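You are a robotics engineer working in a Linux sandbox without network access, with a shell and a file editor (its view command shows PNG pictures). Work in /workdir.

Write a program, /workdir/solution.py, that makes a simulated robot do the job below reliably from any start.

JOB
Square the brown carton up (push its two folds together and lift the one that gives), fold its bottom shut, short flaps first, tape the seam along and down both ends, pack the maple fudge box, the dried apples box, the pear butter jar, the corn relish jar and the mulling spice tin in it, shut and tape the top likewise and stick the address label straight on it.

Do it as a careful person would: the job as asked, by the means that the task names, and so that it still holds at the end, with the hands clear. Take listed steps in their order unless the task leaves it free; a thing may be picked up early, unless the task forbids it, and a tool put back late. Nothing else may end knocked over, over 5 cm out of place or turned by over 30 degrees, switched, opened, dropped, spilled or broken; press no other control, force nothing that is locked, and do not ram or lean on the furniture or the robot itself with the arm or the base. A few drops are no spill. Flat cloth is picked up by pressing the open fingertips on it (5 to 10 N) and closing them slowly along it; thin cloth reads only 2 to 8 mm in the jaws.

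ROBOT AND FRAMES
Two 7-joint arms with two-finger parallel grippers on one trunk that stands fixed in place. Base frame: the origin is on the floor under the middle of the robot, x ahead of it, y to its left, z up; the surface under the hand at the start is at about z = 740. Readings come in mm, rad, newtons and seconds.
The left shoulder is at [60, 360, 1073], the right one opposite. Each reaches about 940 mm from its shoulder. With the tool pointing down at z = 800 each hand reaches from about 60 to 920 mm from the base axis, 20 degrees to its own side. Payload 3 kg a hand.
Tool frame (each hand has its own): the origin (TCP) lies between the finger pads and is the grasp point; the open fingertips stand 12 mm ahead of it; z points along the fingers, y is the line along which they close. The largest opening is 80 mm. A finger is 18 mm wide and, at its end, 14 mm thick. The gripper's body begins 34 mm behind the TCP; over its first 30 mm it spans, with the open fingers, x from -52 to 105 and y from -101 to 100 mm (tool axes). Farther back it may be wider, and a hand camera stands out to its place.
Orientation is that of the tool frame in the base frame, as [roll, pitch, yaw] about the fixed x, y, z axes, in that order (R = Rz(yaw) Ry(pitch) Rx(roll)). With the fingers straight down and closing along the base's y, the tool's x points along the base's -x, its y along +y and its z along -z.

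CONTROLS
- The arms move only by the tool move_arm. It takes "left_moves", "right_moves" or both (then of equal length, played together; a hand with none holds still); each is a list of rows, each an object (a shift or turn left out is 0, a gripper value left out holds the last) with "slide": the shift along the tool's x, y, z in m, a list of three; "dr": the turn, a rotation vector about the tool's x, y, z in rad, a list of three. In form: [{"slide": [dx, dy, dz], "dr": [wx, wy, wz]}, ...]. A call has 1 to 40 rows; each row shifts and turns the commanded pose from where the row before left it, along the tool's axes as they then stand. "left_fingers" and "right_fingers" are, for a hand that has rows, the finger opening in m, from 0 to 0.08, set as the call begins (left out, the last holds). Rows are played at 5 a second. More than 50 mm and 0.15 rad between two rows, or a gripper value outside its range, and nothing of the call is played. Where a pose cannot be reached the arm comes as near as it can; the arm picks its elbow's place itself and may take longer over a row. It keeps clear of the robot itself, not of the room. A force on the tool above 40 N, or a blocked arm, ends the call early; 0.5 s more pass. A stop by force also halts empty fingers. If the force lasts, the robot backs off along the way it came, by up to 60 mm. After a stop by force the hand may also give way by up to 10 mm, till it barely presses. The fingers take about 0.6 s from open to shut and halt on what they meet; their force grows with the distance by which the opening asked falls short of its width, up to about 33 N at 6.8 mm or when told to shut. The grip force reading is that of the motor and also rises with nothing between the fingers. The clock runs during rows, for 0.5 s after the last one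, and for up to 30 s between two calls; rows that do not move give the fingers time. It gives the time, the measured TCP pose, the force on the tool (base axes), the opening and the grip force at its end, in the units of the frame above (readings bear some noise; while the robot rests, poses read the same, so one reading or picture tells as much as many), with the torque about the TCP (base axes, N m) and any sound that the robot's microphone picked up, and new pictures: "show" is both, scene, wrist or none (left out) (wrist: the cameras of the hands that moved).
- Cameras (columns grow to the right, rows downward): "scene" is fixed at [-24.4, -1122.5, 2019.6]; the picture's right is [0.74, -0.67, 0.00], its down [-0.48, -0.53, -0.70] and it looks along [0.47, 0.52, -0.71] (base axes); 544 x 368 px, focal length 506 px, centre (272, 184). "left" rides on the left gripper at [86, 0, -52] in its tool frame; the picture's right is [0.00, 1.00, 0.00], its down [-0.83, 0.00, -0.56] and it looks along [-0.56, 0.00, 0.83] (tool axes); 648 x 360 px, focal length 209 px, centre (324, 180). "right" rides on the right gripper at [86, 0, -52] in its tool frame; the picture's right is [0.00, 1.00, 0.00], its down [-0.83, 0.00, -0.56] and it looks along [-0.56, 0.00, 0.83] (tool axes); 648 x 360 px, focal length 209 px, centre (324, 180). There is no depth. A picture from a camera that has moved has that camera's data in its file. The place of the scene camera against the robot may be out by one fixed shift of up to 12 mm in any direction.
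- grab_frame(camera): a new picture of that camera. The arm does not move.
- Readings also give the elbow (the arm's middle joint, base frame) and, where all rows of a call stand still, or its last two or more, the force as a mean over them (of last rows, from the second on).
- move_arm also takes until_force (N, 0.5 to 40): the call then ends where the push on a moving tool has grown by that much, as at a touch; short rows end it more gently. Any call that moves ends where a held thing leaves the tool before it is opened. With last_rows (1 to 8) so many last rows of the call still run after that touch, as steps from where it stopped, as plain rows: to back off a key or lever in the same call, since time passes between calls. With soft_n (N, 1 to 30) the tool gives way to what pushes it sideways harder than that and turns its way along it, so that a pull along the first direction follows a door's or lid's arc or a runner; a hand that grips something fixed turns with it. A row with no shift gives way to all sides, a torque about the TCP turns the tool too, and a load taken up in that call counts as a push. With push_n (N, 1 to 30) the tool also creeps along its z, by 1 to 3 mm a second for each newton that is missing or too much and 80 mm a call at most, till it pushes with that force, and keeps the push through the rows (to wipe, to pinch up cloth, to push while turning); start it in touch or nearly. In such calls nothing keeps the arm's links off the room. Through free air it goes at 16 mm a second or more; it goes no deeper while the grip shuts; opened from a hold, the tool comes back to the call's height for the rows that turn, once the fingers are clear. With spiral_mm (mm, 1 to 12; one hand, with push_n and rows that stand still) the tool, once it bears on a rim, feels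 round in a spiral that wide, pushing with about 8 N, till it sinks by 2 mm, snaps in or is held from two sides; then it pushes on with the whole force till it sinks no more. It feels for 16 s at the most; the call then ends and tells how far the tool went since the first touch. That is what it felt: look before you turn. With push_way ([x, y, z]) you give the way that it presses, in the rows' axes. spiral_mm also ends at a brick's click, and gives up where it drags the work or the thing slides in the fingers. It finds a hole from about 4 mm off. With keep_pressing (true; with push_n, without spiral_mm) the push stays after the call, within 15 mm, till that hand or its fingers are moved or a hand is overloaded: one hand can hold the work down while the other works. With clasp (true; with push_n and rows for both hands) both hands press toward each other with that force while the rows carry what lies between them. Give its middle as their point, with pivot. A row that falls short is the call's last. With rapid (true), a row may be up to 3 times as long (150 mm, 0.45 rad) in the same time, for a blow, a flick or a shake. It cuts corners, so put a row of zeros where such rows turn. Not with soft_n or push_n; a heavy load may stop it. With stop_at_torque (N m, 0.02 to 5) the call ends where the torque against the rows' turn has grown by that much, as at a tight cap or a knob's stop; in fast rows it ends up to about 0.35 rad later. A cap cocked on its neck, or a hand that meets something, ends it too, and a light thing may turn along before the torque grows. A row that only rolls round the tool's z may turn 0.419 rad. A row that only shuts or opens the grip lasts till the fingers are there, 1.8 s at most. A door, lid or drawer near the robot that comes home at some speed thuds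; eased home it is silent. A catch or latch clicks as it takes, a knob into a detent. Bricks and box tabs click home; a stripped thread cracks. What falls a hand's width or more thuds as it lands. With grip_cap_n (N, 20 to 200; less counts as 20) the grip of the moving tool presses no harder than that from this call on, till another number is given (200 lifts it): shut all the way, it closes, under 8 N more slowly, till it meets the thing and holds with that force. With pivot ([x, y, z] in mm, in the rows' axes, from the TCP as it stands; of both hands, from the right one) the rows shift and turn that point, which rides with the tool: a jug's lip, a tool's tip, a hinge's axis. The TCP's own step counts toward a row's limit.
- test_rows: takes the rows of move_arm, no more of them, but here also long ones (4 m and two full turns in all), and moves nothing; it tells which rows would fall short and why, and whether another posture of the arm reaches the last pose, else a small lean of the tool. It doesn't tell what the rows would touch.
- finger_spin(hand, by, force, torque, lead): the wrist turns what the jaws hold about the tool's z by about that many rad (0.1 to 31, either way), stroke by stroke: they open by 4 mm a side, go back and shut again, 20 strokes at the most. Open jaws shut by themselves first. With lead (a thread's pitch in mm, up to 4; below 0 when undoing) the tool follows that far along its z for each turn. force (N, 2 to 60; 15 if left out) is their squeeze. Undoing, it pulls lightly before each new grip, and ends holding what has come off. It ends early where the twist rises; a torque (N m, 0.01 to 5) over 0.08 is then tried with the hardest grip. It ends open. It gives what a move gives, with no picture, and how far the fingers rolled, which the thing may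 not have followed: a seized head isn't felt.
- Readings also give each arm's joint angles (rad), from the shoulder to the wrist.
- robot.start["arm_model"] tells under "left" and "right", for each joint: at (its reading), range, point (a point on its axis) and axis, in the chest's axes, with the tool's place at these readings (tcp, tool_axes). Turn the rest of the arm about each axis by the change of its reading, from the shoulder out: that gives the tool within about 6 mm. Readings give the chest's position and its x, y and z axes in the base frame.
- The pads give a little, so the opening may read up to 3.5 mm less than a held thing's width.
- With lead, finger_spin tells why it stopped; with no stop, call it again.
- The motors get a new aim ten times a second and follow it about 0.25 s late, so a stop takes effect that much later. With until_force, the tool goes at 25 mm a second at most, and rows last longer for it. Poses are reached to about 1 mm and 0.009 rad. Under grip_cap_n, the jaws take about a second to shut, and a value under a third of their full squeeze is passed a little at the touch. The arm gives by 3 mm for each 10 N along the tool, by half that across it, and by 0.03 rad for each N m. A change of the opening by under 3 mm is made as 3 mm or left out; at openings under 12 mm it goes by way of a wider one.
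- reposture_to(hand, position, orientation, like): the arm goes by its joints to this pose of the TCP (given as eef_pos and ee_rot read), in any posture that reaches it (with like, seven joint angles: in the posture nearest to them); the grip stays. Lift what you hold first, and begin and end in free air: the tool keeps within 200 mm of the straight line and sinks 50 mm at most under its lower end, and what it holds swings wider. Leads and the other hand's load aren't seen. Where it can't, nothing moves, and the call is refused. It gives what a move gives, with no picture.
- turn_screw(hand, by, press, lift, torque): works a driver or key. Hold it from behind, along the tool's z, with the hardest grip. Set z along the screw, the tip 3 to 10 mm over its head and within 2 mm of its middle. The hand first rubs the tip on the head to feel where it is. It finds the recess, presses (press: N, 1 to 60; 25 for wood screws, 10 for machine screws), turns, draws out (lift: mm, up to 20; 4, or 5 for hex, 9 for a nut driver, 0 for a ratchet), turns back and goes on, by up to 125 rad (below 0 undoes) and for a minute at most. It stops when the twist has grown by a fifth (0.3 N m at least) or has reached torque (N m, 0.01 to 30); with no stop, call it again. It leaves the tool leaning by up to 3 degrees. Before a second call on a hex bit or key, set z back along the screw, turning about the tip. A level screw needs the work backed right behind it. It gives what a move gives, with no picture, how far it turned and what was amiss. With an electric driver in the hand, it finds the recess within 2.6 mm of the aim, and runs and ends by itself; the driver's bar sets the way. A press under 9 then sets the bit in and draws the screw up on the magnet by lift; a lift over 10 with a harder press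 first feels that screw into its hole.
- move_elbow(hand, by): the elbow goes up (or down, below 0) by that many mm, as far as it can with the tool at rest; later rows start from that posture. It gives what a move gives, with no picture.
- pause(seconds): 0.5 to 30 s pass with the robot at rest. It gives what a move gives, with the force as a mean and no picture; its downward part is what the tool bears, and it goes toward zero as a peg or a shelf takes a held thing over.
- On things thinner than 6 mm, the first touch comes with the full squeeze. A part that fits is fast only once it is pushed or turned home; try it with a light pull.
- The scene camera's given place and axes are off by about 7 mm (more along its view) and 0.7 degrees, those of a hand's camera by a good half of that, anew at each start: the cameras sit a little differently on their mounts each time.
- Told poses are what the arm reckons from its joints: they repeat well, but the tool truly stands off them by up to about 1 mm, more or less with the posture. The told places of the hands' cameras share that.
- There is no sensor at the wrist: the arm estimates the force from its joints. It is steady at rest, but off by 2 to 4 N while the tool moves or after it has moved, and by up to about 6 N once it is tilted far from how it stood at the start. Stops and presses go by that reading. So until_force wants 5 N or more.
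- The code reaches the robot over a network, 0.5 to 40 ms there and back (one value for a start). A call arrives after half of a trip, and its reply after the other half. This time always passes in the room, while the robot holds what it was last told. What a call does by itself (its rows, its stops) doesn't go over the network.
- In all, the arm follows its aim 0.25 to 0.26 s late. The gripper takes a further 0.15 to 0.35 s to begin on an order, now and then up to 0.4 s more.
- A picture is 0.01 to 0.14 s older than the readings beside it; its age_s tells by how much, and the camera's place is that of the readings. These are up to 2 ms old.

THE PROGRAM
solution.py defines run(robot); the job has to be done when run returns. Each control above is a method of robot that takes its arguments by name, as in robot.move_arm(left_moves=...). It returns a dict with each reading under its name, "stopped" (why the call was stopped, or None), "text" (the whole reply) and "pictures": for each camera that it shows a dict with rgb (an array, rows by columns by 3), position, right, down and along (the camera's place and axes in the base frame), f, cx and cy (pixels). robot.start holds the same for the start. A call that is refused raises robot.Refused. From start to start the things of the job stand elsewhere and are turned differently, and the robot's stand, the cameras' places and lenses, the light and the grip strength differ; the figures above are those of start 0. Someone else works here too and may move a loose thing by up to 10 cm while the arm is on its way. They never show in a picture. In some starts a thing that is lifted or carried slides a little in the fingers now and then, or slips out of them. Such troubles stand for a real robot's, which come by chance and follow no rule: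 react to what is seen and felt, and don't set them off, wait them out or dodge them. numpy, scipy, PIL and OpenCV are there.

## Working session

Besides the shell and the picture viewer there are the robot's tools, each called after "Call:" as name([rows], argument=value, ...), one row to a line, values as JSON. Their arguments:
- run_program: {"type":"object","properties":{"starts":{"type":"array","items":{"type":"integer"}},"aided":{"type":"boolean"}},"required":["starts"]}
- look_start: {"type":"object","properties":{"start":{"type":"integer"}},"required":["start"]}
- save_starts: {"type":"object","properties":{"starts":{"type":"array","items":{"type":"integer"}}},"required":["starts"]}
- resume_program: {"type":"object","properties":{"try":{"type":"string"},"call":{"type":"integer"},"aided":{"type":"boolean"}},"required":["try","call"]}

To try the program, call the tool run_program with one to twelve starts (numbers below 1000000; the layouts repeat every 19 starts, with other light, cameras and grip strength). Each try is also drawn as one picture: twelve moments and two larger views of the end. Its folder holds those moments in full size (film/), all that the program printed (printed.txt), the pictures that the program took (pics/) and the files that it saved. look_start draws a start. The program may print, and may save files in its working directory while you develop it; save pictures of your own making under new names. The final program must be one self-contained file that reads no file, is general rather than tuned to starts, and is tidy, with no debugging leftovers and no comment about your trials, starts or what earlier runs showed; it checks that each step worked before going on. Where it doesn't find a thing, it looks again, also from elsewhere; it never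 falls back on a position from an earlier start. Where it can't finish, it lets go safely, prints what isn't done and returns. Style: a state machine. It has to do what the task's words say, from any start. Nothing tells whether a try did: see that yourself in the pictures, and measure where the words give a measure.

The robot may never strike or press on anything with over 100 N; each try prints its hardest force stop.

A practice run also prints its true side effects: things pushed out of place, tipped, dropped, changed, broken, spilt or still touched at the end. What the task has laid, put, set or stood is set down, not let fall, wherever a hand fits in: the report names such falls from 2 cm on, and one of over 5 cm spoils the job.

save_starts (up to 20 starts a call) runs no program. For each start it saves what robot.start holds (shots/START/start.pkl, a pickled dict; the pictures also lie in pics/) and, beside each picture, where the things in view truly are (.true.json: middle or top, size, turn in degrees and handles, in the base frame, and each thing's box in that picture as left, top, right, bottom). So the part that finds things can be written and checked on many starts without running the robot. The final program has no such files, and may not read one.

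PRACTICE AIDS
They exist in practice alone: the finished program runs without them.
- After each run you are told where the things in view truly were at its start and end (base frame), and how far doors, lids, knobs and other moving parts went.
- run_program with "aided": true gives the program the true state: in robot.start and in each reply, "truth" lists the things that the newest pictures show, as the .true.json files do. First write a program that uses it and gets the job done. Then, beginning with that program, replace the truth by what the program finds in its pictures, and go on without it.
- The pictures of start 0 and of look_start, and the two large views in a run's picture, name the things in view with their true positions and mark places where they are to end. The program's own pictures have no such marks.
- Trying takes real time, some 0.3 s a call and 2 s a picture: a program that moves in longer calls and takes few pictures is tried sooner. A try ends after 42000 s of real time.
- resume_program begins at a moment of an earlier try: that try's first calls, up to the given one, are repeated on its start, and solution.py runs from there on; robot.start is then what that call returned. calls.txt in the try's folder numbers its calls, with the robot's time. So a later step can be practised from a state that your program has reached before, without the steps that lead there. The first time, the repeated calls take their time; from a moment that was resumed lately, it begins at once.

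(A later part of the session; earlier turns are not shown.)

```bash
cd /workdir && grep -n "== pack" runs/105_start72/log.txt; awk '/== pack/{c++} c==5' runs/105_start72/log.txt | cut -c1-220 | head -40; echo ------; awk '/== pack/{c++} c==3' runs/105_start74/log.txt | cut -c1-220 | head -40; ls runs/105_start72 runs/105_start74 | head -80
```

```text
369:== pack #285 t=664 [ 14   4  17 126  -1  49 -22] [   1   26   12   94   -6   59 -108]
386:== pack #301 t=704 [ 47  37 -11  83   1  47  24] [ -8   1   8 133  21  43 -91]
404:== pack #318 t=739 [  22   33   22   86   -6   73 -150] [ -8   2   8 132  21  44 -92]
422:== pack #335 t=775 [ 49  35 -18  86   7  45  17] [ -8   1   8 133  21  43 -91]
440:== pack #352 t=811 [  30   28    7   90    1   74 -157] [ -8   1   8 133  21  43 -92]
458:== pack #369 t=847 [ 43  37 -13  76  11  76  13] [ -8   1   8 132  20  43 -90]
== pack #352 t=811 [  30   28    7   90    1   74 -157] [ -8   1   8 133  21  43 -92]
  #353 t=813 R[ 581 -337  974] e[-0.2  1.1 -0.5] F[-0.5 -2.4  1.4] w80.1 
  #354 t=818 L[581 203 831] e[-0.7 -0.3 -0.6] F[ 1.9 -1.3  2.1] w68.9 
 >#355 see_good mulli  [581.8 205.7] true [ 0.2 -2.7 20. ] yaw+22 tilt0 sc0.64 0.4s
  #356 t=822 L[582 205 782] e[0.2 0.6 0.2] F[3.4 0.2 1.6] w68.9 
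  #357 t=823 L[582 205 782] e[0.3 0.5 0.3] F[3.6 0.1 2. ] w52.8 g18 
  #358 t=825 L[581 205 808] e[-0.6  0.7  0.7] F[ 3.3  0.  -0.4] w52.8 
  #359 t=827 L[684 146 807] e[0.3 0.5 0.5] F[ 1.5  2.  -0.6] w52.8 
  #360 t=831 L[681 146 921] e[ 0.3 -0.1  1.2] F[ 4.5  0.3 -0.2] w52.8 
  #361 t=833 L[628 -43 921] e[0.4 0.1 0.5] F[ 2.1 -0.2 -0.3] w52.8 
 >#363 see_carton [616.5 -65.8] 164.9 sk93 [-78   0 -77   0] true [-4.  77.9 58. ] yaw+0 tilt90 ft-78 kb90 kt-77 kw92 lw87 rw87 sc0.57 3.4s
  #364 t=837 L[626 -41 920] e[ 0.  -0.3  0.4] F[ 2.3 -1.7 -1.5] w52.8 
  #365 t=840 L[627 -40 851] e[0.9 0.5 0.2] F[ 1.6 -0.4  2.4] w52.8 
  #366 t=843 L[626 -41 834] e[ 1.9  4.9 10. ] F[ 2.5  0.5 -0.4] w52.8 stopped in row 10 (left hand): the force on the tool changed by as much as was asked; the commanded pose now lies on the row's line, as far along as t
  #367 t=844 L[625 -41 836] e[-0.6  0.1  1. ] F[2.4 1.8 0. ] w57.7 
  #368 t=846 L[626 -41 866] e[0.  0.3 1.2] F[ 2.2  0.9 -0.1] w57.7 
  #369 t=847 L[626 -40 976] e[0.4 0.8 1.1] F[ 1.6 -0.4  0.3] w57.7 
   (48 s)
------
== pack #298 t=706 [  17   41   28   75  -13   78 -150] [ -9   6   8 127  19  44 -88]
  #299 t=707 R[ 610 -336  975] e[ 0.2 -0.5  0.1] F[-1.5  0.3  3.2] w80.2 
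  #300 t=713 L[742 189 840] e[ 1.5 -0.4  1.1] F[ 0.   1.1 -0.4] w62.7 
 >#301 see_good pear   [740.1 187.3] true [ 1.3  0.3 23. ] yaw+67 tilt0 sc0.56 0.3s
  #302 t=716 L[740 189 790] e[-0.1 -0.3  0.8] F[-0.7 -0.1  0.9] w62.7 
  #303 t=718 L[740 189 789] e[-0.2 -0.1  0.4] F[-0.7 -0.4  0.2] w44.8 g18 
  #304 t=720 L[740 189 814] e[-1.  -0.1  0.7] F[ 0.  -0.9 -3.1] w44.8 
  #305 t=721 L[733 147 814] e[-0.   0.9  0.5] F[ 0.6  0.3 -1.9] w44.8 
  #306 t=725 L[756 140 929] e[-0.6  0.6  0.9] F[-0.9 -0.7 -1.4] w44.8 
  #307 t=727 L[726 -56 928] e[ 0.9 -0.1 -0.1] F[-1.7 -0.8 -1.4] w44.8 
 >#309 see_carton [657.  -70.1] 163.3 sk92 [-80   0 -76   0] true [-2.4 77.5 57. ] yaw-0 tilt90 ft-77 kb90 kt-76 kw92 lb89 lw87 sc0.54 3.4s
  #310 t=731 L[724 -58 928] e[0.8 0.1 0.1] F[-1.1 -0.2 -1.2] w44.8 
  #311 t=735 L[724 -57 851] e[ 0.5  0.3 -0.6] F[-1.6 -0.9 -0.5] w44.8 
  #312 t=737 L[725 -59 837] e[ 2.7  4.8 11.6] F[-0.7 -0.2 -0.8] w44.8 stopped in row 9 (left hand): the force on the tool changed by as much as was asked; the commanded pose now lies on the row's line, as far along as th
  #313 t=739 L[724 -58 838] e[-0.8  0.2  0.5] F[-0.2 -0.2 -0.7] w52.1 
  #314 t=740 L[724 -58 865] e[-0.7  0.5 -0.2] F[-1.  -0.4 -1.8] w52.1 
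  #315 t=741 L[724 -57 975] e[-1.1  1.5 -0.1] F[-0.4 -0.8 -0.4] w52.1 
   (58 s)
runs/105_start72:
calls.txt
ck_119_bottom_short.bin
ck_128_bottom_short.bin
ck_131_turn.bin
ck_144_long_flaps.bin
ck_144_turn.bin
ck_156_check_flaps.bin
ck_161_fetch_gun.bin
ck_169_hang_gun.bin
ck_173_start_tape.bin
ck_209_run_tape.bin
ck_22_clear.bin
ck_230_stow_gun.bin
ck_241_check_tape.bin
ck_248_flip.bin
ck_248_swivel.bin
ck_259_flip.bin
ck_276_fold_out.bin
ck_285_pack.bin
ck_301_pack.bin
ck_318_pack.bin
ck_335_pack.bin
ck_33_clear.bin
ck_352_pack.bin
ck_369_pack.bin
ck_369_top_short.bin
ck_381_long_flaps.bin
ck_397_check_flaps.bin
ck_403_fetch_gun.bin
ck_411_hang_gun.bin
ck_415_start_tape.bin
ck_44_clear.bin
ck_452_run_tape.bin
ck_473_stow_gun.bin
ck_483_check_tape.bin
ck_490_label.bin
ck_504_wipe.bin
ck_525_finish.bin
ck_528_report.bin
ck_52_clear.bin
ck_63_clear.bin
ck_76_clear.bin
ck_76_drag.bin
ck_86_drag.bin
ck_88_square.bin
ck_99_stand.bin
ck_9_clear.bin
film
film.png
log.txt
pics
printed.txt
seen.bin
solution.py

runs/105_start74:
calls.txt
ck_102_bottom_short.bin
ck_111_bottom_short.bin
ck_114_turn.bin
ck_127_long_flaps.bin
ck_127_turn.bin
ck_139_check_flaps.bin
ck_144_fetch_gun.bin
ck_152_hang_gun.bin
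ck_156_start_tape.bin
ck_187_run_tape.bin
ck_211_stow_gun.bin
ck_222_check_tape.bin
ck_229_flip.bin
ck_229_swivel.bin
ck_22_clear.bin
ck_240_flip.bin
ck_257_fold_out.bin
ck_266_pack.bin
ck_282_pack.bin
ck_298_pack.bin
ck_315_pack.bin
ck_332_pack.bin
```

```bash
cd /workdir && cat src/10_geom.py | sed -n 1,162p; sed -n 1,60p src/40_things.py
```

```text
import collections
import contextlib
import copy
import functools
import itertools
import math
import re

import cv2
import numpy as np
from scipy import ndimage, optimize, spatial
from scipy.spatial.transform import Rotation

LEFT, RIGHT = "left", "right"
HANDS = (LEFT, RIGHT)
EX, EY, EZ = np.eye(3)
TABLE = 740.0
TIP = 12.0


# ---------------------------------------------------------------- geometry

def vec(*values):
    return np.array(values, float)


def unit(v):
    v = np.asarray(v, float)
    return v / np.linalg.norm(v)


def turn(axis, degrees):
    """Rotation matrix about an axis."""
    return Rotation.from_rotvec(unit(axis) * math.radians(degrees)).as_matrix()


def heading(degrees):
    """Level unit vector at this yaw."""
    return vec(math.cos(math.radians(degrees)), math.sin(math.radians(degrees)), 0)


def yaw_of(v):
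    return math.degrees(math.atan2(v[1], v[0]))


def wrap(degrees, period=360.0):
    return (degrees + period / 2) % period - period / 2


def axes(z, x=None, y=None):
    """Tool axes from the fingers' direction and a hint for x or y."""
    z = unit(z)
    if x is None:
        x = np.cross(y, z)
    x = np.asarray(x, float)
    x = unit(x - z * (x @ z))
    return np.column_stack([x, np.cross(z, x), z])


def down(yaw=0.0, tilt=0.0):
    """Fingers down with the camera looking toward this yaw, and tilted that way."""
    return turn(heading(yaw - 90), tilt) @ axes(-EZ, -heading(yaw))


def sin_cos(degrees):
    return math.sin(math.radians(degrees)), math.cos(math.radians(degrees))


class Pose:
    """A rigid frame: origin p in mm and axes R."""

    def __init__(self, p=(0, 0, 0), R=np.eye(3)):
        self.p = np.array(p, float)
        self.R = np.array(R, float)

    def __matmul__(self, other):
        if isinstance(other, Pose):
            return Pose(self.p + self.R @ other.p, self.R @ other.R)
        return np.asarray(other, float) @ self.R.T + self.p

    def inv(self):
        return Pose(-self.R.T @ self.p, self.R.T)

    def at(self, *point):
        return self @ vec(*point)

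    def moved(self, shift):
        return Pose(self.p + shift, self.R)

    def ahead(self, mm):
        return self.moved(self.R[:, 2] * mm)

    def raised(self, z):
        return Pose((self.p[0], self.p[1], z), self.R)

    def swung(self, centre, axis, degrees):
        R = turn(axis, degrees)
        return Pose(centre + R @ (self.p - centre), R @ self.R)

    def gap(self, other):
        """Distance in mm and angle in degrees to another pose."""
        angle = Rotation.from_matrix(self.R.T @ other.R).magnitude()
        return float(np.linalg.norm(self.p - other.p)), math.degrees(angle)

    def toward(self, other, share):
        rotvec = Rotation.from_matrix(self.R.T @ other.R).as_rotvec()
        R = self.R @ Rotation.from_rotvec(rotvec * share).as_matrix()
        return Pose(self.p + (other.p - self.p) * share, R)

    @property
    def yaw(self):
        return yaw_of(self.R[:, 0])


def level(x, y, z, yaw):
    return Pose((x, y, z), turn(EZ, yaw))


def tips_at(point, R, edge=0.0, inset=0.0):
    """The tool pose with the fingertips at a point; edge picks a spot across their width."""
    return Pose(point - R @ vec(edge, 0, TIP - inset), R)


class Chain:
    """Kinematics of one arm, from the model that the robot gives."""

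    def __init__(self, model, chest):
        self.rest = np.array(model["at"])
        self.low, self.high = np.array(model["range"]).T
        self.points = chest @ np.array(model["point"])
        self.axes = np.array([unit(chest.R @ a) for a in model["axis"]])
        tool = Rotation.from_matrix(np.array(model["tool_axes"]).T).as_matrix()
        self.tool = chest @ Pose(model["tcp"], tool)

    def forward(self, q):
        """Tool pose, joint points and joint axes at these angles."""
        turns = Rotation.from_rotvec(self.axes * (q - self.rest)[:, None]).as_matrix()
        R, p = np.eye(3), np.zeros(3)
        points, joint_axes = np.empty((7, 3)), np.empty((7, 3))
        for i in range(7):
            points[i], joint_axes[i] = R @ self.points[i] + p, R @ self.axes[i]
            R = R @ turns[i]
            p = points[i] - R @ self.points[i]
        return Pose(p, R) @ self.tool, points, joint_axes

    def solve(self, goal, q, margin=0.06, rounds=40):
        """Joint angles near q that reach the goal, or None."""
        q = np.array(q, float)
        low, high = self.low + margin, self.high - margin
        high[3], low[3] = self.high[3] - margin, 0.55
        for _ in range(rounds):
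            tool, points, joint_axes = self.forward(q)
            twist = Rotation.from_matrix(goal.R @ tool.R.T).as_rotvec()
            error = np.r_[(goal.p - tool.p) / 300, twist]
            if np.abs(error).max() < 2e-3:
                return q
            J = np.vstack([np.cross(joint_axes, tool.p - points).T / 300, joint_axes.T])
            for _ in range(2):
                step = J.T @ np.linalg.solve(J @ J.T + 2e-3 * np.eye(6), error)
                J = J * ~(((q <= low) & (step < 0)) | ((q >= high) & (step > 0)))
            q = np.clip(q + step * min(1, 0.4 / max(np.abs(step).max(), 1e-9)), low, high)
        return None


# ---------------------------------------------------------------- the things of the job

# A colour is its tones against the wood, from shade to glare, and how far they may stray.
YELLOW = [(-0.15, 0.07, -0.45), (0.15, 0.0, -0.38)], (0.22, 0.10, 0.13)
GREEN = [(-0.40, -0.68, -0.15), (0.0, -0.55, -0.15)], (0.35, 0.20, 0.20)
GOLD = [(-0.5, 0.0, -0.38), (-0.05, -0.06, -0.30), (0.32, -0.13, -0.14)], (0.22, 0.09, 0.10)
SILVER = [(-0.2, -0.19, 0.30), (0.2, -0.20, 0.33), (0.55, -0.21, 0.38)], (0.22, 0.10, 0.12)
WHITE = [(0.35, -0.19, 0.35)], (0.28, 0.10, 0.13)
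MAROON = [(-1.25, 0.52, 0.30), (-0.85, 0.38, 0.32), (-0.5, 0.19, 0.36)], (0.28, 0.17, 0.13)
RED = [(-0.45, 0.85, 0.27)], (0.40, 0.28, 0.20)
TIMBER = [(0.0, 0.0, 0.0)], (0.60, 0.10, 0.13)

HALF_LONG, HALF_WIDE, BOARD, FLAP = 105.0, 75.0, 3.5, 75.0
LONG_HINGE, SHORT_HINGE = 55.6, 52.0
STRAIGHT, SHUT = (0, 0, 0, 0), (90, 90, 90, 90)
RIGHT_SIDE, FAR_END, LEFT_SIDE, NEAR_END = range(4)

LABEL_LONG, LABEL_WIDE, LABEL_HIGH = 114.0, 76.0, 75.0
ROLLER, ROLLER_RADIUS = vec(238, -33, 29.5), 10.0
# The tool's pose in the gun's frame. The handle and the roll bear on the palm, which steadies the gun.
GUN_GRIP = Pose((45.3, 0, 12.3), down(0, 3))


def gun_solids(frame=Pose()):
    """The tape gun on its side, in a frame under its handle: handle, hub, roll, roller."""
    return [block((-58, -10, 14), (68, 10, 46), frame), drum(129.5, 28, 38, 8, 56.5, frame),
            drum(129.5, 28, 53, 8, 56, frame), drum(238, -33, 10, 3, 55, frame)]


def feeder_solids(frame=Pose()):
    """The label and its feeder, in a frame under the label's free end."""
    half = LABEL_WIDE / 2
    return [block((0, -half, LABEL_HIGH - 0.3), (LABEL_LONG, half, LABEL_HIGH), frame),
            block((23, -59, 0), (141, 59, LABEL_HIGH - 1), frame)]


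class Shape(collections.namedtuple("Shape", "kind length width height colour")):
    """A box, a standing drum or a lying drum (a roll), in a frame on the table under its middle."""

    def bounds(self, frame=Pose()):
        if self.kind == "drum":
            return [drum(0, 0, self.width / 2, 0, self.height, frame)]
        half = vec(self.length, self.width, 0) / 2
        return [block(-half, half + (0, 0, self.height), frame)]

    def solids(self, frame=Pose()):
        if self.kind != "roll":
            return self.bounds(frame)
        axis = frame @ Pose(EZ * self.height / 2, turn(EX, 90))
        return [drum(0, 0, self.height / 2, -self.width / 2, self.width / 2, axis)]

    def toppled(self):
        """The other ways in which the thing may come to lie."""
        _, length, width, height, colour = self
        if self.kind == "box":
            return [Shape("box", length, height, width, colour), Shape("box", width, height, length, colour)]
        return [Shape("roll", width, height, width, None), self._replace(colour=None)]
```

```bash
cd /workdir && sed -n 60,313p src/40_things.py
```

```text
class Good:
    """One of the things to be packed."""

    def __init__(self, name, *shape):
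        self.name = name
        self.upright = self.shape = Shape(*shape)
        self.frame = None
        self.packed = self.fallen = False

    def solids(self, frame=None):
        return self.shape.bounds(frame or self.frame)


def the_goods():
    return [Good("maple fudge box", "box", 85, 48, 36, YELLOW),
            Good("dried apples box", "box", 75, 50, 44, GREEN),
            Good("mulling spice tin", "drum", 54, 54, 40, MAROON),
            Good("corn relish jar", "drum", 48, 48, 47, SILVER),
            Good("pear butter jar", "drum", 48, 48, 47, GOLD)]


def carton_solids(frame, skew, upper, lower):
    """Four walls, four upper and four lower flaps, round the z of a frame in their middle.

    Sides come in the order +y, -x, -y, +x; a flap is straight at 0 and shut at 90 degrees.
    """
    a, b = EX * HALF_LONG, heading(skew) * HALF_WIDE
    walls, flaps = [], {1: [], -1: []}
    for k, (middle, way) in enumerate(((b, -a), (-a, -b), (-b, a), (a, b))):
        half, hinge = np.linalg.norm(way), SHORT_HINGE if k % 2 else LONG_HINGE
        side = frame @ level(*middle, yaw_of(way))
        walls.append(block((-half, -BOARD, -hinge), (half, 0, hinge), side))
        for up, angle in ((1, upper[k]), (-1, lower[k])):
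            fold = side @ Pose((0, -BOARD / 2, up * hinge), turn(EX, -up * angle))
            flaps[up].append(block((3 - half, -BOARD / 2, 0), (half - 3, BOARD / 2, up * FLAP), fold))
    return walls + flaps[1] + flaps[-1]


def lying_solids(opened):
    """The carton on its front wall, in a frame under that wall's middle, x toward the far fold."""
    middle = vec(0, 0, BOARD) + HALF_WIDE * turn(EY, -opened)[:, 0]
    return carton_solids(Pose(middle, np.column_stack([-EX, -EZ, -EY])), opened, STRAIGHT, STRAIGHT)


class Carton:
    """The standing carton; its frame is on the table under it, x along the seam toward the robot."""

    def __init__(self, frame, skew):
        self.frame, self.skew = frame, skew
        self.upper, self.lower = list(STRAIGHT), STRAIGHT
        self.taped = False

    @property
    def middle(self):
        return LONG_HINGE + (FLAP if self.lower == STRAIGHT else BOARD / 2)

    @property
    def top(self):
        """The height of the shut long flaps over the table."""
        return self.middle + LONG_HINGE + BOARD / 2

    @property
    def upper_end(self):
        return "top" if self.lower == SHUT else "bottom"

    def solids(self, frame=Pose()):
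        return carton_solids(frame @ Pose(EZ * self.middle), self.skew, self.upper, self.lower)

    def over(self, x, y, height=0.0):
        """A point given from the middle of the shut top."""
        return self.frame.at(x, y, self.top + height)

    def inward(self, side):
        """The yaw that points from a side to the middle."""
        return self.frame.yaw - 90 + 90 * side

    def on_flap(self, side, angle, radius, along=0.0, face=1):
        """A point on the outer (1) or inner (-1) face of an upper flap, were it at this angle."""
        s, c = sin_cos(angle)
        reach, hinge = (HALF_LONG, SHORT_HINGE) if side % 2 else (HALF_WIDE, LONG_HINGE)
        out = reach + BOARD / 2 - radius * s + face * BOARD / 2 * c
        up = self.middle + hinge + radius * c + face * BOARD / 2 * s
        return self.frame.at(along, 0, up) - heading(self.inward(side)) * out

    def flap_support(self, views, side, angle, spread):
        """How well an upper flap's edges would show at this angle."""
        trial = copy.copy(self)
        trial.upper = self.upper[:side] + [angle] + self.upper[side + 1:]
        others = trial.solids()
        flap = others.pop(4 + side)
        score, length = edge_score([flap], self.frame, views, 8.0, others, spread)
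        return score * length / (length + 150)

    def measure(self, views, reach, flaps, skews):
        """Fits the place, the skew and the flaps {side: (low, high)}; gives the fit's score."""
        self.frame, _ = fit(self.solids(), self.frame, views, reach, 6 + reach / 5, 10.0)
        for spread, step in ((1, 3.0), (0, 1.0)):
            for side, (low, high) in flaps.items():
                if not spread:
                    low, high = self.upper[side] - 3, self.upper[side] + 3
                self.upper[side] = max(np.arange(low, high + 0.1, step),
                                       key=lambda angle: self.flap_support(views, side, angle, spread))
            found = []
            for self.skew in self.skew + step * np.array(skews):
                found.append((*fit(self.solids(), self.frame, views, 0, 2, 10.0, keep=1), self.skew))
            self.frame, score, self.skew = max(found, key=lambda result: result[1])
        return score

    def tape_shown(self, views):
        """The shares of the seam and of the two ends below it that differ from the board beside them."""
        seam, depths = self.frame.R[:, 0], range(-12, -40, -3)
        runs = [(EZ, [(x, 0) for x in range(-95, 96, 10)])]
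        runs += [(seam * end, [((HALF_LONG + BOARD) * end, depth) for depth in depths]) for end in (-1, 1)]
        shares = []
        for normal, line in runs:
            grid = np.array([[self.over(x, y, height) for x, height in line] for y in (-45, -10, 10, 45)])
            taped = np.zeros(len(line), bool)
            for view in views:
                if unit(view.frame.p - grid.mean((0, 1))) @ normal > 0.15:
                    contrast = np.tensordot(vec(-1, 1, 1, -1) / 2, view.read(view.tones(), grid), 1)
                    differs = np.linalg.norm(contrast * (0.25, 1, 0.5), axis=1) > 0.05
                    taped |= differs & view.read(view.free, grid).all(0)
            shares.append(taped.mean())
        return shares

    def find_label(self, views):
        """The frame under the middle of a label on the top, in the carton's own, or None."""
        half = vec(LABEL_LONG, LABEL_WIDE, 0) / 2
        sheet = [block(EZ * (self.top - 0.3) - half, EZ * self.top + half)]
        x, y, _ = self.frame.p
        _, frame = find_shape(views, sheet, sheet, WHITE, (x - 70, x + 70, y - 70, y + 70),
                              self.frame.yaw + np.arange(-30, 31, 3.0))
        return frame and self.frame.inv() @ frame


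# ---------------------------------------------------------------- finding them

def likeness(tones, colour):
    """How much tones look like a colour; the colour None stands for anything but wood."""
    if colour is None:
        return 1 - likeness(tones, TIMBER) ** 0.5
    samples, stray = map(np.float32, colour)
    return np.exp(-0.5 * np.min([(((tones - sample) / stray) ** 2).sum(-1) for sample in samples], 0))


def colour_map(views, colour, grid):
    """How much the points of a grid look like a colour, and in how many views they show."""
    sight = np.array([view.read(view.free, grid) > 0 for view in views])
    like = np.array([view.read(likeness(view.tones(), colour), grid) for view in views])
    return (like * sight).sum(0) / np.maximum(sight.sum(0), 1), sight.sum(0)


def colour_places(views, faces, colour, area, yaws, taken=(), keep=3):
    """Where in an area (x0, x1, y0, y1) the tops of these solids match a colour: (match, frame)."""
    cell = 2.0
    reach = max(np.linalg.norm(face.corners[:, :2], axis=1).max() for face in faces) + 12
    rim = math.ceil(reach / cell)
    xs, ys = (np.arange(low - rim * cell, high + rim * cell, cell) for low, high in (area[:2], area[2:]))
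    top = max(face.corners[:, 2].max() for face in faces)
    grid = table_grid(xs, ys, TABLE + top)
    like = colour_map(views, colour, grid)[0].astype(np.float32)
    for solid in taken:
        like[solid.distance(grid * (1, 1, 0) + (0, 0, solid.corners[:, 2].mean())) < 2] = 0
    local = table_grid(*[np.arange(-rim, rim + 1) * cell] * 2, 0)
    scores = []
    for yaw in yaws:
        spots = local @ turn(EZ, yaw)
        outside = np.min([(spots @ face.normals[:-2].T - face.offsets[:-2]).max(-1) for face in faces], 0)
        inner, band = outside < -1, (outside > 3) & (outside < 10)
        scores.append(cv2.filter2D(like, -1, inner / inner.sum() - 0.8 * band / band.sum()))
    best, which = np.max(scores, 0)[rim:-rim, rim:-rim], np.argmax(scores, 0)[rim:-rim, rim:-rim]
    peaks = np.argwhere((best == ndimage.maximum_filter(best, 15)) & (best > 0.15))
    peaks = sorted(peaks, key=lambda p: -best[p[0], p[1]])[:keep]
    return [(best[i, j], level(xs[i + rim], ys[j + rim], TABLE, yaws[which[i, j]])) for i, j in peaks]


def find_shape(views, solids, faces, colour, area, yaws, taken=()):
    """A thing known by its shape and the colour of some top faces: (sureness, frame or None)."""
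    found = [(0.9, None)]
    for match, frame in colour_places(views, faces, colour, area, yaws, taken):
        swing = yaws[1] - yaws[0] if len(yaws) > 1 else 0
        frame, score = fit(solids, frame, views, 3 if colour else 12, swing if colour else 45 * bool(swing), keep=1)
        if score > 0.38:
            found.append((match + score, frame))
    return max(found, key=lambda pair: pair[0])


def find_good(views, shape, area, taken=()):
    yaws = [0] if shape.kind == "drum" else np.arange(-90, 90, 7.5)
    return find_shape(views, shape.solids(), shape.bounds(), shape.colour, area, yaws, taken)


def find_gun(views, area):
    return find_shape(views, gun_solids(), gun_solids()[:2], RED, area, np.arange(-180, 180, 5.0))[1]


def find_label(views, area):
    """The frame under the label's free end, x along the label, or None."""
    middle = Pose((LABEL_LONG / 2, 0, 0))
    sheet = [block((-LABEL_LONG / 2, -LABEL_WIDE / 2, 0), (LABEL_LONG / 2, LABEL_WIDE / 2, LABEL_HIGH))]
    found = [fit(feeder_solids(), frame @ level(0, 0, 0, half_turn) @ middle.inv(), views, 15, 8)
             for _, frame in colour_places(views, sheet, WHITE, area, np.arange(-90, 90, 6.0), keep=2)
             for half_turn in (0, 180)]
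    frame, score = max(found, key=lambda pair: pair[1], default=(None, 0))
    return fit(feeder_solids()[:1], frame, views, 3, 2, keep=1)[0] if score > 0.5 else None


def find_flat_carton(views, area):
    """Looks for the two dark slots of the flat carton, then for its edges."""
    xs, ys = np.arange(area[0] - 140, area[1] + 140, 2.0), np.arange(area[2] - 140, area[3] + 140, 2.0)
    grid = table_grid(xs, ys, TABLE + 3 * BOARD)
    wood, sight = colour_map(views, TIMBER, grid)
    dark = np.max([view.read(-view.tones()[..., 0] * view.free, grid) for view in views], 0)
    lines = np.clip(cv2.morphologyEx(dark, cv2.MORPH_TOPHAT, np.ones((9, 9), np.uint8)), 0, 0.8)
    local = table_grid(*[np.arange(-70, 71) * 2.0] * 2, 0)
    places = []
    for yaw in np.arange(-180, 0, 2.0):
        x, y, _ = np.abs(np.moveaxis(local @ turn(EZ, yaw), 2, 0))
        slots, board = (x < 3) & (y > 58) & (y < 128), (x < 100) & (y < 120) & (x > 12)
        score = cv2.filter2D(lines, -1, slots / slots.sum() - board / board.sum())
        score *= cv2.filter2D(wood.astype(np.float32), -1, board / board.sum())
        i, j = np.unravel_index(score[70:-70, 70:-70].argmax(), (len(xs) - 140, len(ys) - 140))
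        places.append((score[i + 70, j + 70], level(xs[i + 70], ys[j + 70], TABLE, yaw)))
    slot = Pose((HALF_LONG - 2 * HALF_WIDE, 0, 0))
    found = [fit(lying_solids(2), frame @ level(0, 0, 0, half_turn) @ slot, views, 9, 2, 10, keep=2)
             for _, frame in sorted(places, key=lambda pair: -pair[0])[:2] for half_turn in (0, 180)]
    frame, score = max(found, key=lambda pair: pair[1])
    return frame if score > 0.3 else None


def find_lying_carton(views, frame, angles, reach):
    """The carton lying near a frame, opened by one of these angles: (frame, angle, score)."""
    found = [(*fit(lying_solids(angle), frame, views, reach, 3 + reach / 9, 10.0, keep=3), angle) for angle in angles]
    frame, _, angle = max(found, key=lambda result: result[1])
    found = [(*fit(lying_solids(angle + more), frame, views, 3, 1, 10.0, keep=1), angle + more)
             for more in (-2, -1, 0, 1, 2)]
    frame, score, angle = max(found, key=lambda result: result[1])
    return frame, angle, score


def find_table_edges(views):
    """The x of the table's front edge and the y of its left edge."""
    xs, ys = np.arange(400, 960, 2.0), np.arange(-700, 700, 2.0)
    grid = table_grid(xs, ys, TABLE)
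    bare = np.zeros(grid.shape[:2])
    for view in views:
        _, red, blue = np.moveaxis(view.read(view.tones(), grid), 2, 0)
        bare += np.where((blue - red > 0.3) & (blue > 0.16), 1, -0.5) * (view.read(view.free, grid) > 0)
    off = np.sign(bare)
    front = np.cumsum(off[:, (ys > -500) & (ys < 250)].sum(1))
    left = np.cumsum(off[xs > xs[front.argmax()]].sum(0)[::-1])
    return xs[front.argmax()] + 1, ys[::-1][left.argmax()] - 1
```

```bash
cd /workdir && cat src/50_plan.py
```

```text
# ---------------------------------------------------------------- planning

# The carton's yaw when it is stood up, when it is taped and when it is packed.
FIRST_YAW, TAPE_YAW, PACK_YAW = 118.0, 152.0, 163.0
OVERHANG = 34.0
PACK_DEPTH = 10.0
SPARE_OPENING = 15.0


def flat_solids(frame):
    return [block((-106, -131, 0), (256, 131, 14), frame)]


def flat_room(frame):
    """The room that the lying carton and the fingers at its folds take."""
    return [block((-108, -132, 0), (258, 132, 160), frame), block((-135, -50, 0), (290, 50, 60), frame),
            block((-190, -105, 50), (-108, 105, 160), frame), block((-245, -18, 15), (-108, 18, 160), frame)]


def standing_room(frame):
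    return [block((-130, -105, 0), (130, 105, 270), frame)]


def turning_room(frame):
    return [drum(0, 0, 136, 0, 270, frame)]


def pack_room(frame):
    """The room that the standing carton, its open flaps and the clasping hands take."""
    return [block((-112, -82, 0), (112, 82, 270), frame), block((-106, -156, 45), (106, 156, 135), frame),
            block((-103, -195, 76), (103, 195, 200), frame), block((-18, -225, 0), (18, 225, 80), frame)]


def tape_room(frame):
    """The room that the standing carton and the gun at its far end take."""
    return turning_room(frame) + [block((-320, -32, 15), (-100, 32, 200), frame)]


def clasp_room(frame):
    """The room that the left hand's camera takes when the taped carton is clasped."""
    return [block((-25, -262, 0), (85, -80, 80), frame)]


def open_carton(frame):
    """The carton as it stands while it is packed."""
    carton = Carton(frame, 90)
    carton.upper, carton.lower = [-78, 0, -78, 0], SHUT
    return carton.solids(frame)


def choose_site(room, feeder, xs, ys, yaws):
    """The site nearest to the first x, y and yaw whose room is clear of the feeder."""
    def cost(site):
        x, y, yaw = site
        gap = clearance(room(level(x, y, TABLE, yaw)), feeder, 12.0)
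        return abs(x - xs[0]) + abs(y - ys[0]) + 3 * abs(yaw - yaws[0]) - 8 * gap

    x, y, yaw = min(itertools.product(xs, ys, yaws), key=cost)
    return level(x, y, TABLE, yaw)


def drag_path(start, goal, obstacles):
    """Frames that take the flat carton to its site, as clear of other things as can be."""
    def path_by(shares):
        shift = (goal.p - start.p) * (*shares[:2], 0)
        return [start, level(*(start.p + shift), start.yaw + shares[2] * wrap(goal.yaw - start.yaw)), goal]

    def cost(path):
        frames = [a.toward(b, t) for a, b in zip(path, path[1:]) for t in (0.1, 0.3, 0.5, 0.7, 1)]
        gaps = [clearance(flat_solids(frame), obstacles, 25.0) for frame in frames]
        return sum((25 - gap) ** 2 for gap in gaps) + sum(a.gap(b)[0] for a, b in zip(path, path[1:]))

    return min((path_by(shares) for shares in itertools.product((0.5, 0, 1), repeat=3)), key=cost)[1:]


Grasp = collections.namedtuple("Grasp", "yaw pitch roll depth")


def grasp_pose(good, frame, grasp):
    """The tool pose that takes a good standing at a frame, the fingers some depth down its sides."""
    R = turn(heading(grasp.yaw), grasp.roll) @ down(grasp.yaw, grasp.pitch)
    return tips_at(frame.at(0, 0, good.shape.height - grasp.depth / 2), R, inset=grasp.depth / 2)


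def grasp_room(good, pose, obstacles):
    """The clearance of the open hand as it comes down to a grasp."""
    opening = good.shape.width + SPARE_OPENING
    return min(clearance(hand_solids(opening, pose.moved(EZ * up)), obstacles, 12.0) for up in (0, 35))


def find_grasp(body, hand, good, frame, obstacles, facing, pitches, rolls, depths):
    """The plainest grasp of a good that is clear of the obstacles and in reach, or None."""
    def awkwardness(grasp):
        return abs(wrap(grasp.yaw - facing)) / 8 + abs(grasp.pitch) + 2 * abs(grasp.roll) - 2 * grasp.depth

    yaws = facing + np.arange(0, 360, 15) if good.shape.kind == "drum" else (frame.yaw, frame.yaw + 180)
    options = sorted(itertools.starmap(Grasp, itertools.product(yaws, pitches, rolls, depths)), key=awkwardness)
    best, most = None, 1.5
    for grasp in options:
        pose = grasp_pose(good, frame, grasp)
        room = grasp_room(good, pose, obstacles)
        if room > most and body.reaches(hand, pose) and body.reaches(hand, pose.moved(EZ * 90)):
            best, most = grasp, room + 1
            if room > 5:
                break
    return best


# Where each good goes in the carton, in the order of packing: x, y and the pitch of the hand.
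# The boxes fill one row; the round things come down beside them.
SLOTS = {"maple fudge box": (-56, 24, 14), "dried apples box": (59, 23, 12),
         "pear butter jar": (-62, -25, 14), "corn relish jar": (62, -25, 14),
         "mulling spice tin": (-1, -21, -10)}


class Layout:
    """What stands where on the table, and where the work is done."""

    def __init__(self, body, edges, label, gun, flat, goods):
        self.body = body
        self.front, self.left = edges
        self.label, self.flat = label, flat
        self.gun = self.gun_home = gun
        self.goods = sorted(goods, key=lambda good: list(SLOTS).index(good.name))
        feeder = feeder_solids(label)
        self.flat_site = choose_site(flat_room, feeder, self.front + 131 - OVERHANG - np.arange(0, 25, 8),
                                     np.arange(-125, -200, -10), [-90])
        nearest = self.front + 76
        xs, ys = np.arange(max(nearest, 636), nearest - 1, -5), np.arange(-70, -160, -5)
        self.first_site = choose_site(standing_room, feeder, xs, ys, [FIRST_YAW])
        xs = np.arange(xs[0], max(nearest - 13, 615), -4)
        self.pack_site = choose_site(pack_room, feeder, xs, ys, PACK_YAW + np.arange(0, 16, 3))
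        x = max(nearest, 622)
        self.tape_site = choose_site(tape_room, feeder, [x], x - 792 - np.arange(0, 50, 5), [TAPE_YAW])
        self.kept_free = (flat_room(self.flat_site) + turning_room(self.first_site)
                          + tape_room(self.tape_site) + clasp_room(self.tape_site)
                          + turning_room(self.pack_site) + pack_room(self.pack_site))

    def around(self, frame, reach):
        """The part of the table within reach of a frame."""
        x, y, _ = np.clip(frame.p, (self.front, -900, 0), (950, self.left, TABLE))
        return max(x - reach, self.front), min(x + reach, 950), max(y - reach, -900), min(y + reach, self.left)

    def obstacles(self, but=None):
        """What stands on the table, the carton aside."""
        solids = feeder_solids(self.label) + gun_solids(self.gun)
        for good in self.goods:
            if good is not but and not good.packed:
                solids += good.solids()
        return solids

    def packing_grasp(self, good, carton):
        """How the left hand takes a good when its turn to be packed has come, or None."""
        later = self.goods[self.goods.index(good) + 1:]
        obstacles = feeder_solids(self.label) + carton
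        obstacles += [other.solids()[0] for other in later if not other.packed]
        return find_grasp(self.body, LEFT, good, good.frame, obstacles, PACK_YAW + 90,
                          [SLOTS[good.name][2]], [0], [PACK_DEPTH])

    def is_ready(self, good):
        """Whether a good is out of the way and can be packed from where it stands."""
        return (clearance(good.solids(), self.kept_free) > 8
                and self.packing_grasp(good, open_carton(self.pack_site)) is not None)

    def would_be_ready(self, goods, moved, spot):
        moved.frame, before = spot, moved.frame
        ready = all(self.is_ready(good) for good in goods)
        moved.frame = before
        return ready

    def parking_grasp(self, hands, good, frame, obstacles):
        """The first of these hands that can take a good and its grasp, or None."""
        for hand in hands:
            grasp = find_grasp(self.body, hand, good, frame, obstacles, -40 if hand == LEFT else 30,
                               (0, 10, 20, 30, 40), (0, -12, 12), (22, 15))
            if grasp:
                return hand, grasp
        return None

    def free_spots(self, good, obstacles, near, yaw):
        """Places with room round them for a good and the fingers, the nearest to a point first."""
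        spots = [level(x, y, TABLE, yaw) for x in np.arange(self.front + good.shape.width / 2 + 20, 860, 12)
                 for y in np.arange(self.left - good.shape.length / 2 - 12, -250, -12)]
        spots.sort(key=lambda spot: np.linalg.norm((spot.p - near) * (0.6, 1, 0)))
        for side in (26, 16):
            half = vec(good.shape.length / 2 + 10, good.shape.width / 2 + side, 0)
            for spot in spots:
                if clearance([block(-half, half + (0, 0, 80), spot)], obstacles, 1.0) > 0:
                    yield spot

    def parking_move(self, good, carton):
        """How to carry a good to where it is ready, or to the left hand: (hand, grasp, spot), or None."""
        obstacles = self.obstacles(but=good) + carton
        hand, grasp = self.parking_grasp(HANDS, good, good.frame, obstacles) or (None, None)
        if hand is None:
            return None
        if hand == LEFT:
            spots = self.free_spots(good, obstacles, self.pack_site.at(40, -330, 0), PACK_YAW + 90)
            spots = (spot for spot in spots if clearance(good.solids(spot), self.kept_free) > 12)
        else:
            spots = self.free_spots(good, obstacles, vec(self.front + 120, 0, TABLE), 0)
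        ready = [good] + [other for other in self.goods if not other.packed and self.is_ready(other)]
        for spot in itertools.islice(spots, 200):
            pose = grasp_pose(good, spot, grasp._replace(yaw=spot.yaw, roll=0))
            if grasp_room(good, pose, obstacles) > 5 and self.body.reaches(hand, pose):
                if hand == LEFT and self.would_be_ready(ready, good, spot):
                    return hand, grasp, spot
                if hand == RIGHT and self.parking_grasp([LEFT], good, spot, obstacles):
                    return hand, grasp, spot
        return None

    def low_way(self, hand, good, start, goal, lift, carton):
        """Tool poses that carry a good at some lift over the table and round what stands on it, or None."""
        obstacles, middle = self.obstacles(but=good) + carton, halfway(hand, start, goal)
        for via in [middle] + [middle.moved(heading(yaw) * mm) for mm in (45, 90) for yaw in range(0, 360, 45)]:
            if via is middle or (via.p[0] > self.front + 50 and via.p[1] < self.left - 40):
                keys = [pose.moved(EZ * lift) for pose in (start, via, goal)]
                poses = [a.toward(b, share) for a, b in zip(keys, keys[1:]) for share in np.linspace(0.125, 1, 8)]
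                moving = (good.solids(pose @ start.inv() @ good.frame) + hand_solids(good.shape.width, pose)
                          for pose in poses)
                if all(clearance(parts, obstacles, 6.0) > 5 for parts in moving) and self.body.reaches(hand, keys[1]):
                    return keys
        return None

    def sliding_move(self, good, carton):
        """How to draw a good out of a tight place by its top: (hand, tool pose, shift), or None."""
        obstacles = self.obstacles(but=good) + carton
        shifts = [heading(180 + side) * mm for mm in (55, 80, 105) for side in (0, 30, -30, 60, -60)]
        for shift in shifts:
            way = [good.solids(good.frame.moved(shift * share))[0] for share in (0.5, 1)]
            if good.frame.p[0] + shift[0] > self.front + 50 and clearance(way, obstacles) > 4:
                if self.parking_grasp(HANDS, good, good.frame.moved(shift), obstacles):
                    break
        else:
            return None
        end = good.frame.R[:, 0] * -np.sign(good.frame.R[0, 0]) * (good.shape.length - good.shape.width) * 0.7
        for pitch, share, hand, side in itertools.product((0, 10, 20), (0, 0.6, 1.15), HANDS, (0, 45, -45)):
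            point = good.frame.at(0, 0, good.shape.height) + end * share
            yaw = yaw_of(point - self.body.chain[hand].points[1]) + side
            pose = tips_at(point, down(yaw, pitch), edge=9 if pitch else 0)
            fingers = [part for at in (pose, pose.moved(shift)) for part in hand_solids(0, at)]
            if clearance(fingers, obstacles) > 2.5 and self.body.reaches(hand, pose.moved(-EZ * 4)):
                return hand, pose, shift
        return None
```

```bash
cd /workdir && grep -n "def hand_solids" -A 22 src/30_vision.py; sed -n 1,260p src/60_skills.py
```

```text
75:def hand_solids(opening, frame=Pose()):
76-    """The gripper: pads, fingers, body, the box on its back and the camera."""
77-    half = opening / 2
78-    parts = [((-10, s * half, -12), (10, s * (half + 15), 12)) for s in (1, -1)]
79-    parts += [((-11, s * half, -25), (11, s * (half + 21), -12)) for s in (1, -1)]
80-    parts += [((-11, s * half, -38), (11, s * (half + 28), -25)) for s in (1, -1)]
81-    parts += [((-18, -102, -58), (18, 102, -36)), ((-31, -102, -102), (31, 102, -58)),
82-              ((-52, -15, -82), (-28, 15, -48)), ((75, -16, -106), (112, 16, -52))]
83-    return [block(low, high, frame) for low, high in parts]
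84-
85-
86-# ---------------------------------------------------------------- pictures
87-
88-WOOD = vec(205, 155, 95)
89-WAYS = 12
90-
91-
92-class View:
93-    """One picture, with the place of its camera."""
94-
95-    def __init__(self, picture, mount=Pose(), gain=1.0):
96-        R = np.column_stack([picture[key] for key in ("right", "down", "along")])
97-        self.frame = Pose(picture["position"], Rotation.from_matrix(R).as_matrix()) @ mount


# ---------------------------------------------------------------- skills

# Where the two hands look at the table from: x, y, z, yaw and tilt.
STATIONS = [((620, 150, 1010, 0, 0), (620, -380, 1010, 0, 0)),
            ((700, 130, 960, -80, -20), (700, -480, 960, -80, -20)),
            ((620, -20, 960, 60, 5), (700, -450, 960, 80, 5)),
            ((600, 270, 940, -25, 0), (670, -600, 950, 0, 0)),
            ((640, 140, 930, -10, 10), (700, -230, 950, 25, 10))]
# Where the gun is turned between lying and hanging, and how it is taken to be towed.
GUN_READY = level(600, -560, TABLE + 35, -10)
GUN_TOWS = [Pose((x, 0, 29.5), down(yaw, pitch))
            for x, yaw, pitch in ((20, 0, 0), (-30, 0, 25), (0, 180, 0), (0, 180, 25))]
# The least force with which the left hand holds the carton while it is taped (N).
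HOLDING_PUSH = 11.0
# How hard the roller presses (N), and how far it gives (mm a newton) in the line of the gun and across it.
ROLLER_PUSH, END_GIVE, SIDE_GIVE = 8.5, 0.32, 0.8
USUAL_DEPTH = ROLLER_PUSH * END_GIVE
# How far the tape goes down the far end, and the roller's x when it touches an end.
LEG, ROLLER_OUT = 52.0, HALF_LONG + BOARD + ROLLER_RADIUS
# How far the roller sags for each mm by which the twisting gun pries the jaws open.
TWIST_SAG = 9.5


def other_hand(hand):
    return RIGHT if hand == LEFT else LEFT


def within(a, b, mm, degrees):
    distance, angle = a.gap(b)
    return distance <= mm and angle <= degrees


def require(condition, otherwise):
    if not condition:
        raise Trouble(otherwise)


class Skills:
    """What the robot knows of the table, and the moves that the steps of the job share."""

    def __init__(self, robot):
        self.body = Body(robot)
        self.eyes = Eyes(self.body)
        self.layout = self.carton = None
        self.opened = 2.0
        self.held = {}
        self.gun_grip, self.gun_stowed = None, True
        self.hanging_joints = REST_JOINTS
        self.idle = np.zeros(3)

    @property
    def free_height(self):
        """A height of the TCP at which a hand passes over everything."""
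        return TABLE + (self.carton.top + FLAP + 45 if self.carton else 140 + 1.3 * self.opened)

    def travel(self, poses, **options):
        self.body.travel(poses, self.free_height, **options)

    def stand_by(self, *hands):
        away = {hand: REST[hand] for hand in hands if not within(self.body.aim[hand], REST[hand], 15, 10)}
        if away:
            self.travel(away, fingers=dict.fromkeys(away, 80))
        for hand in away:
            self.body.rest(hand)

    def visit(self, station):
        """Takes both hands to a station and gives their shots."""
        poses = {hand: Pose((x, y, max(z, self.free_height)), down(yaw, tilt))
                 for hand, (x, y, z, yaw, tilt) in zip(HANDS, station)}
        self.travel(poses, fingers=dict.fromkeys(HANDS, 80))
        return [self.eyes.shoot(hand) for hand in HANDS]

    # ---- after a mishap

    def let_go(self, hands=(RIGHT, LEFT)):
        """Puts back what these hands still hold and takes them clear of everything."""
        body = self.body
        body.settle(*hands)
        for hand, (good, _) in list(self.held.items()):
            if not self.holds(hand):
                del self.held[hand]
                self.note_fall(good, body.pose(hand).raised(TABLE).p)
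        if self.gun_grip and body.width(RIGHT) < 15:
            self.layout.gun, self.gun_grip = level(*self.held_gun.at(100, 0, 0)[:2], TABLE, 0), None
        for hand in hands:
            if hand in self.held:
                self.put_back(hand)
            elif hand == RIGHT and self.gun_grip:
                self.return_gun()
            elif body.squeezes(hand):
                body.grip(hand, min(80, body.width(hand) + 24))
            with contextlib.suppress(Trouble):
                body.go(hand, body.aim[hand].ahead(-30), step=20)
            with contextlib.suppress(Trouble):
                body.go(hand, body.aim[hand].raised(max(body.aim[hand].p[2], self.free_height + 60)), step=20)
            body.rest(hand)

    def note_fall(self, good, point):
        """A good that has slipped out lies in the carton, or any way up near a point."""
        good.frame, good.fallen = level(*point, good.frame.yaw), True
        if self.carton and self.carton.lower == SHUT:
            x, y, _ = self.carton.frame.inv() @ point
            good.packed = abs(x) < HALF_LONG and abs(y) < HALF_WIDE - 10

    def look_round(self, stations):
        """Finds the carton and the goods anew."""
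        views = [self.eyes.develop(shot) for station in stations for shot in self.visit(station)]
        if self.carton:
            found = [fit(self.carton.solids(), self.carton.frame @ level(0, 0, 0, yaw), views, 160, 20, 10.0)
                     for yaw in (0, -40, 40)]
            self.carton.frame, _ = max(found, key=lambda result: result[1])
            self.watch(dict.fromkeys(range(4), (-110, 93 if self.carton.taped else 70)))
        else:
            self.see_lying(views, np.arange(2, 100, 12), 110, (0, -28, 28))
        for view in views:
            view.cover(self.carton_room())
        for good in self.layout.goods:
            if not good.packed and (good.fallen or not self.see_good(good, views, 20)):
                good.fallen = True
                require(self.see_good(good, views, 500), "the %s is not in sight" % good.name)

    # ---- the goods

    def carton_room(self):
        return self.carton.solids(self.carton.frame) if self.carton else flat_solids(self.layout.flat)

    def see_good(self, good, views, reach):
        """Finds a good near where it last stood, by its edges if glare hides its colour; tells whether it did."""
        area, taken = self.layout.around(good.frame, reach), self.layout.obstacles(but=good)
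        shapes = [good.upright] + (good.upright.toppled() if good.fallen else [])
        _, frame, shape = max(((*find_good(views, shape, area, taken), shape) for shape in shapes),
                              key=lambda result: result[0])
        if frame is None:
            shape = good.shape
            frame, score = fit(shape.solids(), good.frame, views, 9, 0 if shape.kind == "drum" else 6, keep=2)
            frame = frame if score > 0.5 else None
        if frame:
            turned = 0 if shape.kind == "drum" else wrap(frame.yaw - good.frame.yaw, 180)
            good.shape, good.frame = shape, level(*frame.p, good.frame.yaw + turned)
        return frame is not None

    def come_over(self, hand, good, pose, opening):
        """Hovers over a good; gives the pose corrected for where it is, or None if it was moved."""
        planned, shape = good.frame, good.shape
        self.travel({hand: pose.raised(pose.p[2] + 50)}, fingers={hand: opening})
        require(self.see_good(good, self.eyes.look(hand), 110), "the %s is not where it was" % good.name)
        stayed = good.shape == shape and within(good.frame, planned, 7, 7)
        return good.frame @ planned.inv() @ pose if stayed else None

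    def take(self, hand, good, grasp):
        """Closes a hand on a good; tells whether it did."""
        pose = self.come_over(hand, good, grasp_pose(good, good.frame, grasp), good.shape.width + SPARE_OPENING)
        if pose is None:
            return False
        require(self.body.go(hand, pose.moved(EZ * 50), pose, step=10, until_force=12),
                "the fingers met something over the %s" % good.name)
        width = self.body.grip(hand, 0, grip_cap_n=20)
        if not -12 < width - good.shape.width < 4:
            self.body.grip(hand, good.shape.width + SPARE_OPENING)
            raise Trouble("the %s is not in the jaws" % good.name)
        self.held[hand] = good, pose
        return True

    def holds(self, hand):
        good, _ = self.held[hand]
        return self.body.width(hand) > good.shape.width - 12

    def load(self, hand):
        """The solids of the good that a hand carries."""
        good, taken_at = self.held[hand]
        return good.solids(self.body.pose(hand) @ taken_at.inv() @ good.frame)

    def release(self, hand, spare):
        good, _ = self.held[hand]
        require(self.holds(hand), "the %s has slipped out" % good.name)
        self.body.grip(hand, good.shape.width + spare, grip_cap_n=200)
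        del self.held[hand]

    def set_down(self, hand, pose):
        """Lowers the held good from above a pose till it stands, lets go and rises."""
        self.body.go(hand, pose.moved(EZ * 20), step=15)
        self.body.go(hand, pose.moved(-EZ * 2), step=3, until_force=7)
        self.release(hand, SPARE_OPENING)
        self.body.shift(hand, EZ * 65, step=15)

    def put_back(self, hand):
        _, taken_at = self.held[hand]
        self.travel({hand: taken_at.moved(EZ * 30)}, step=25)
        self.set_down(hand, taken_at)

    def carry_low(self, hand, goals, lifts):
        """Lifts the held good and takes it over the first goal that it gets to at one of these lifts."""
        (good, _), start = self.held[hand], self.body.aim[hand]
        ways = (self.layout.low_way(hand, good, start, goal, lift, self.carton_room())
                for lift in lifts for goal in goals)
        way = next(filter(None, ways), [])
        self.body.shift(hand, EZ * 25, step=8)
        if way:
            self.body.go(hand, *way, step=25)
        return bool(way)

    def park(self, good, hand, grasp, spot):
        if self.take(hand, good, grasp):
            goal = grasp_pose(good, spot, grasp._replace(yaw=spot.yaw, roll=0))
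            if not self.carry_low(hand, [goal], (25, 62, 90)):
                self.travel({hand: goal.moved(EZ * 60)}, step=25)
            self.set_down(hand, goal)
            good.frame = spot
            require(self.see_good(good, self.eyes.look(hand), 50), "the %s is not where it was put" % good.name)

    def draw_out(self, good, hand, pose, shift):
        pose = self.come_over(hand, good, pose, 0)
        if pose:
            self.body.go(hand, pose.moved(EZ * 35), pose.moved(EZ * 4), step=10, until_force=12)
            self.body.go(hand, pose.moved(-EZ * 3), pose.moved(shift - EZ * 3), step=4)
            self.body.shift(hand, EZ * 45, step=15)
            good.frame = good.frame.moved(shift / 2)
            require(self.see_good(good, self.eyes.look(hand), 80), "the %s is not where it was drawn" % good.name)

    def make_ready(self, goods):
        """Moves one of these goods toward a place from which it can be packed."""
        for plan, move in ((self.layout.parking_move, self.park), (self.layout.sliding_move, self.draw_out)):
            for good in goods:
                how = plan(good, self.carton_room())
                if how:
                    self.stand_by(other_hand(how[0]))
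                    return move(good, *how)
        raise Trouble("there is no way to move the %s" % goods[0].name)

    # ---- the carton

    def see_lying(self, views, angles, reach=30, yaws=(0,)):
        """Finds the lying carton and how far it stands open; tells whether it has stayed where it was."""
        before = self.layout.flat
        for yaw in yaws:
            frame, opened, score = find_lying_carton(views, before @ level(0, 0, 0, yaw), angles, reach)
            if score > 0.32:
                break
        require(score > 0.25, "the lying carton is not where it was")
        self.layout.flat, self.opened = frame, opened
        return within(frame, before, 8, 4)

    def see_carton(self, views, flaps=None, skews=(0,)):
        """Measures the standing carton; tells whether it has stayed where it was."""
        before, trial = self.carton.frame, copy.deepcopy(self.carton)
        require(trial.measure(views, 110, flaps or {}, skews) > 0.25, "the carton does not stand where it did")
        vars(self.carton).update(vars(trial))
        return within(self.carton.frame, before, 8, 4)

    def watch_pose(self, hand):
        """A pose from which a hand looks down at the carton over one of its corners."""
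        carton, side = self.carton, 1 if hand == RIGHT else -1
        height = max(carton.top + 130, self.free_height - TABLE)
        return Pose(carton.frame.at(-130 * side, 120 * side, height), down(carton.frame.yaw - 131 + 90 * side))

    def beside(self):
        """A pose from which the right hand looks at the carton and leaves the room over it free."""
        carton = self.carton
```

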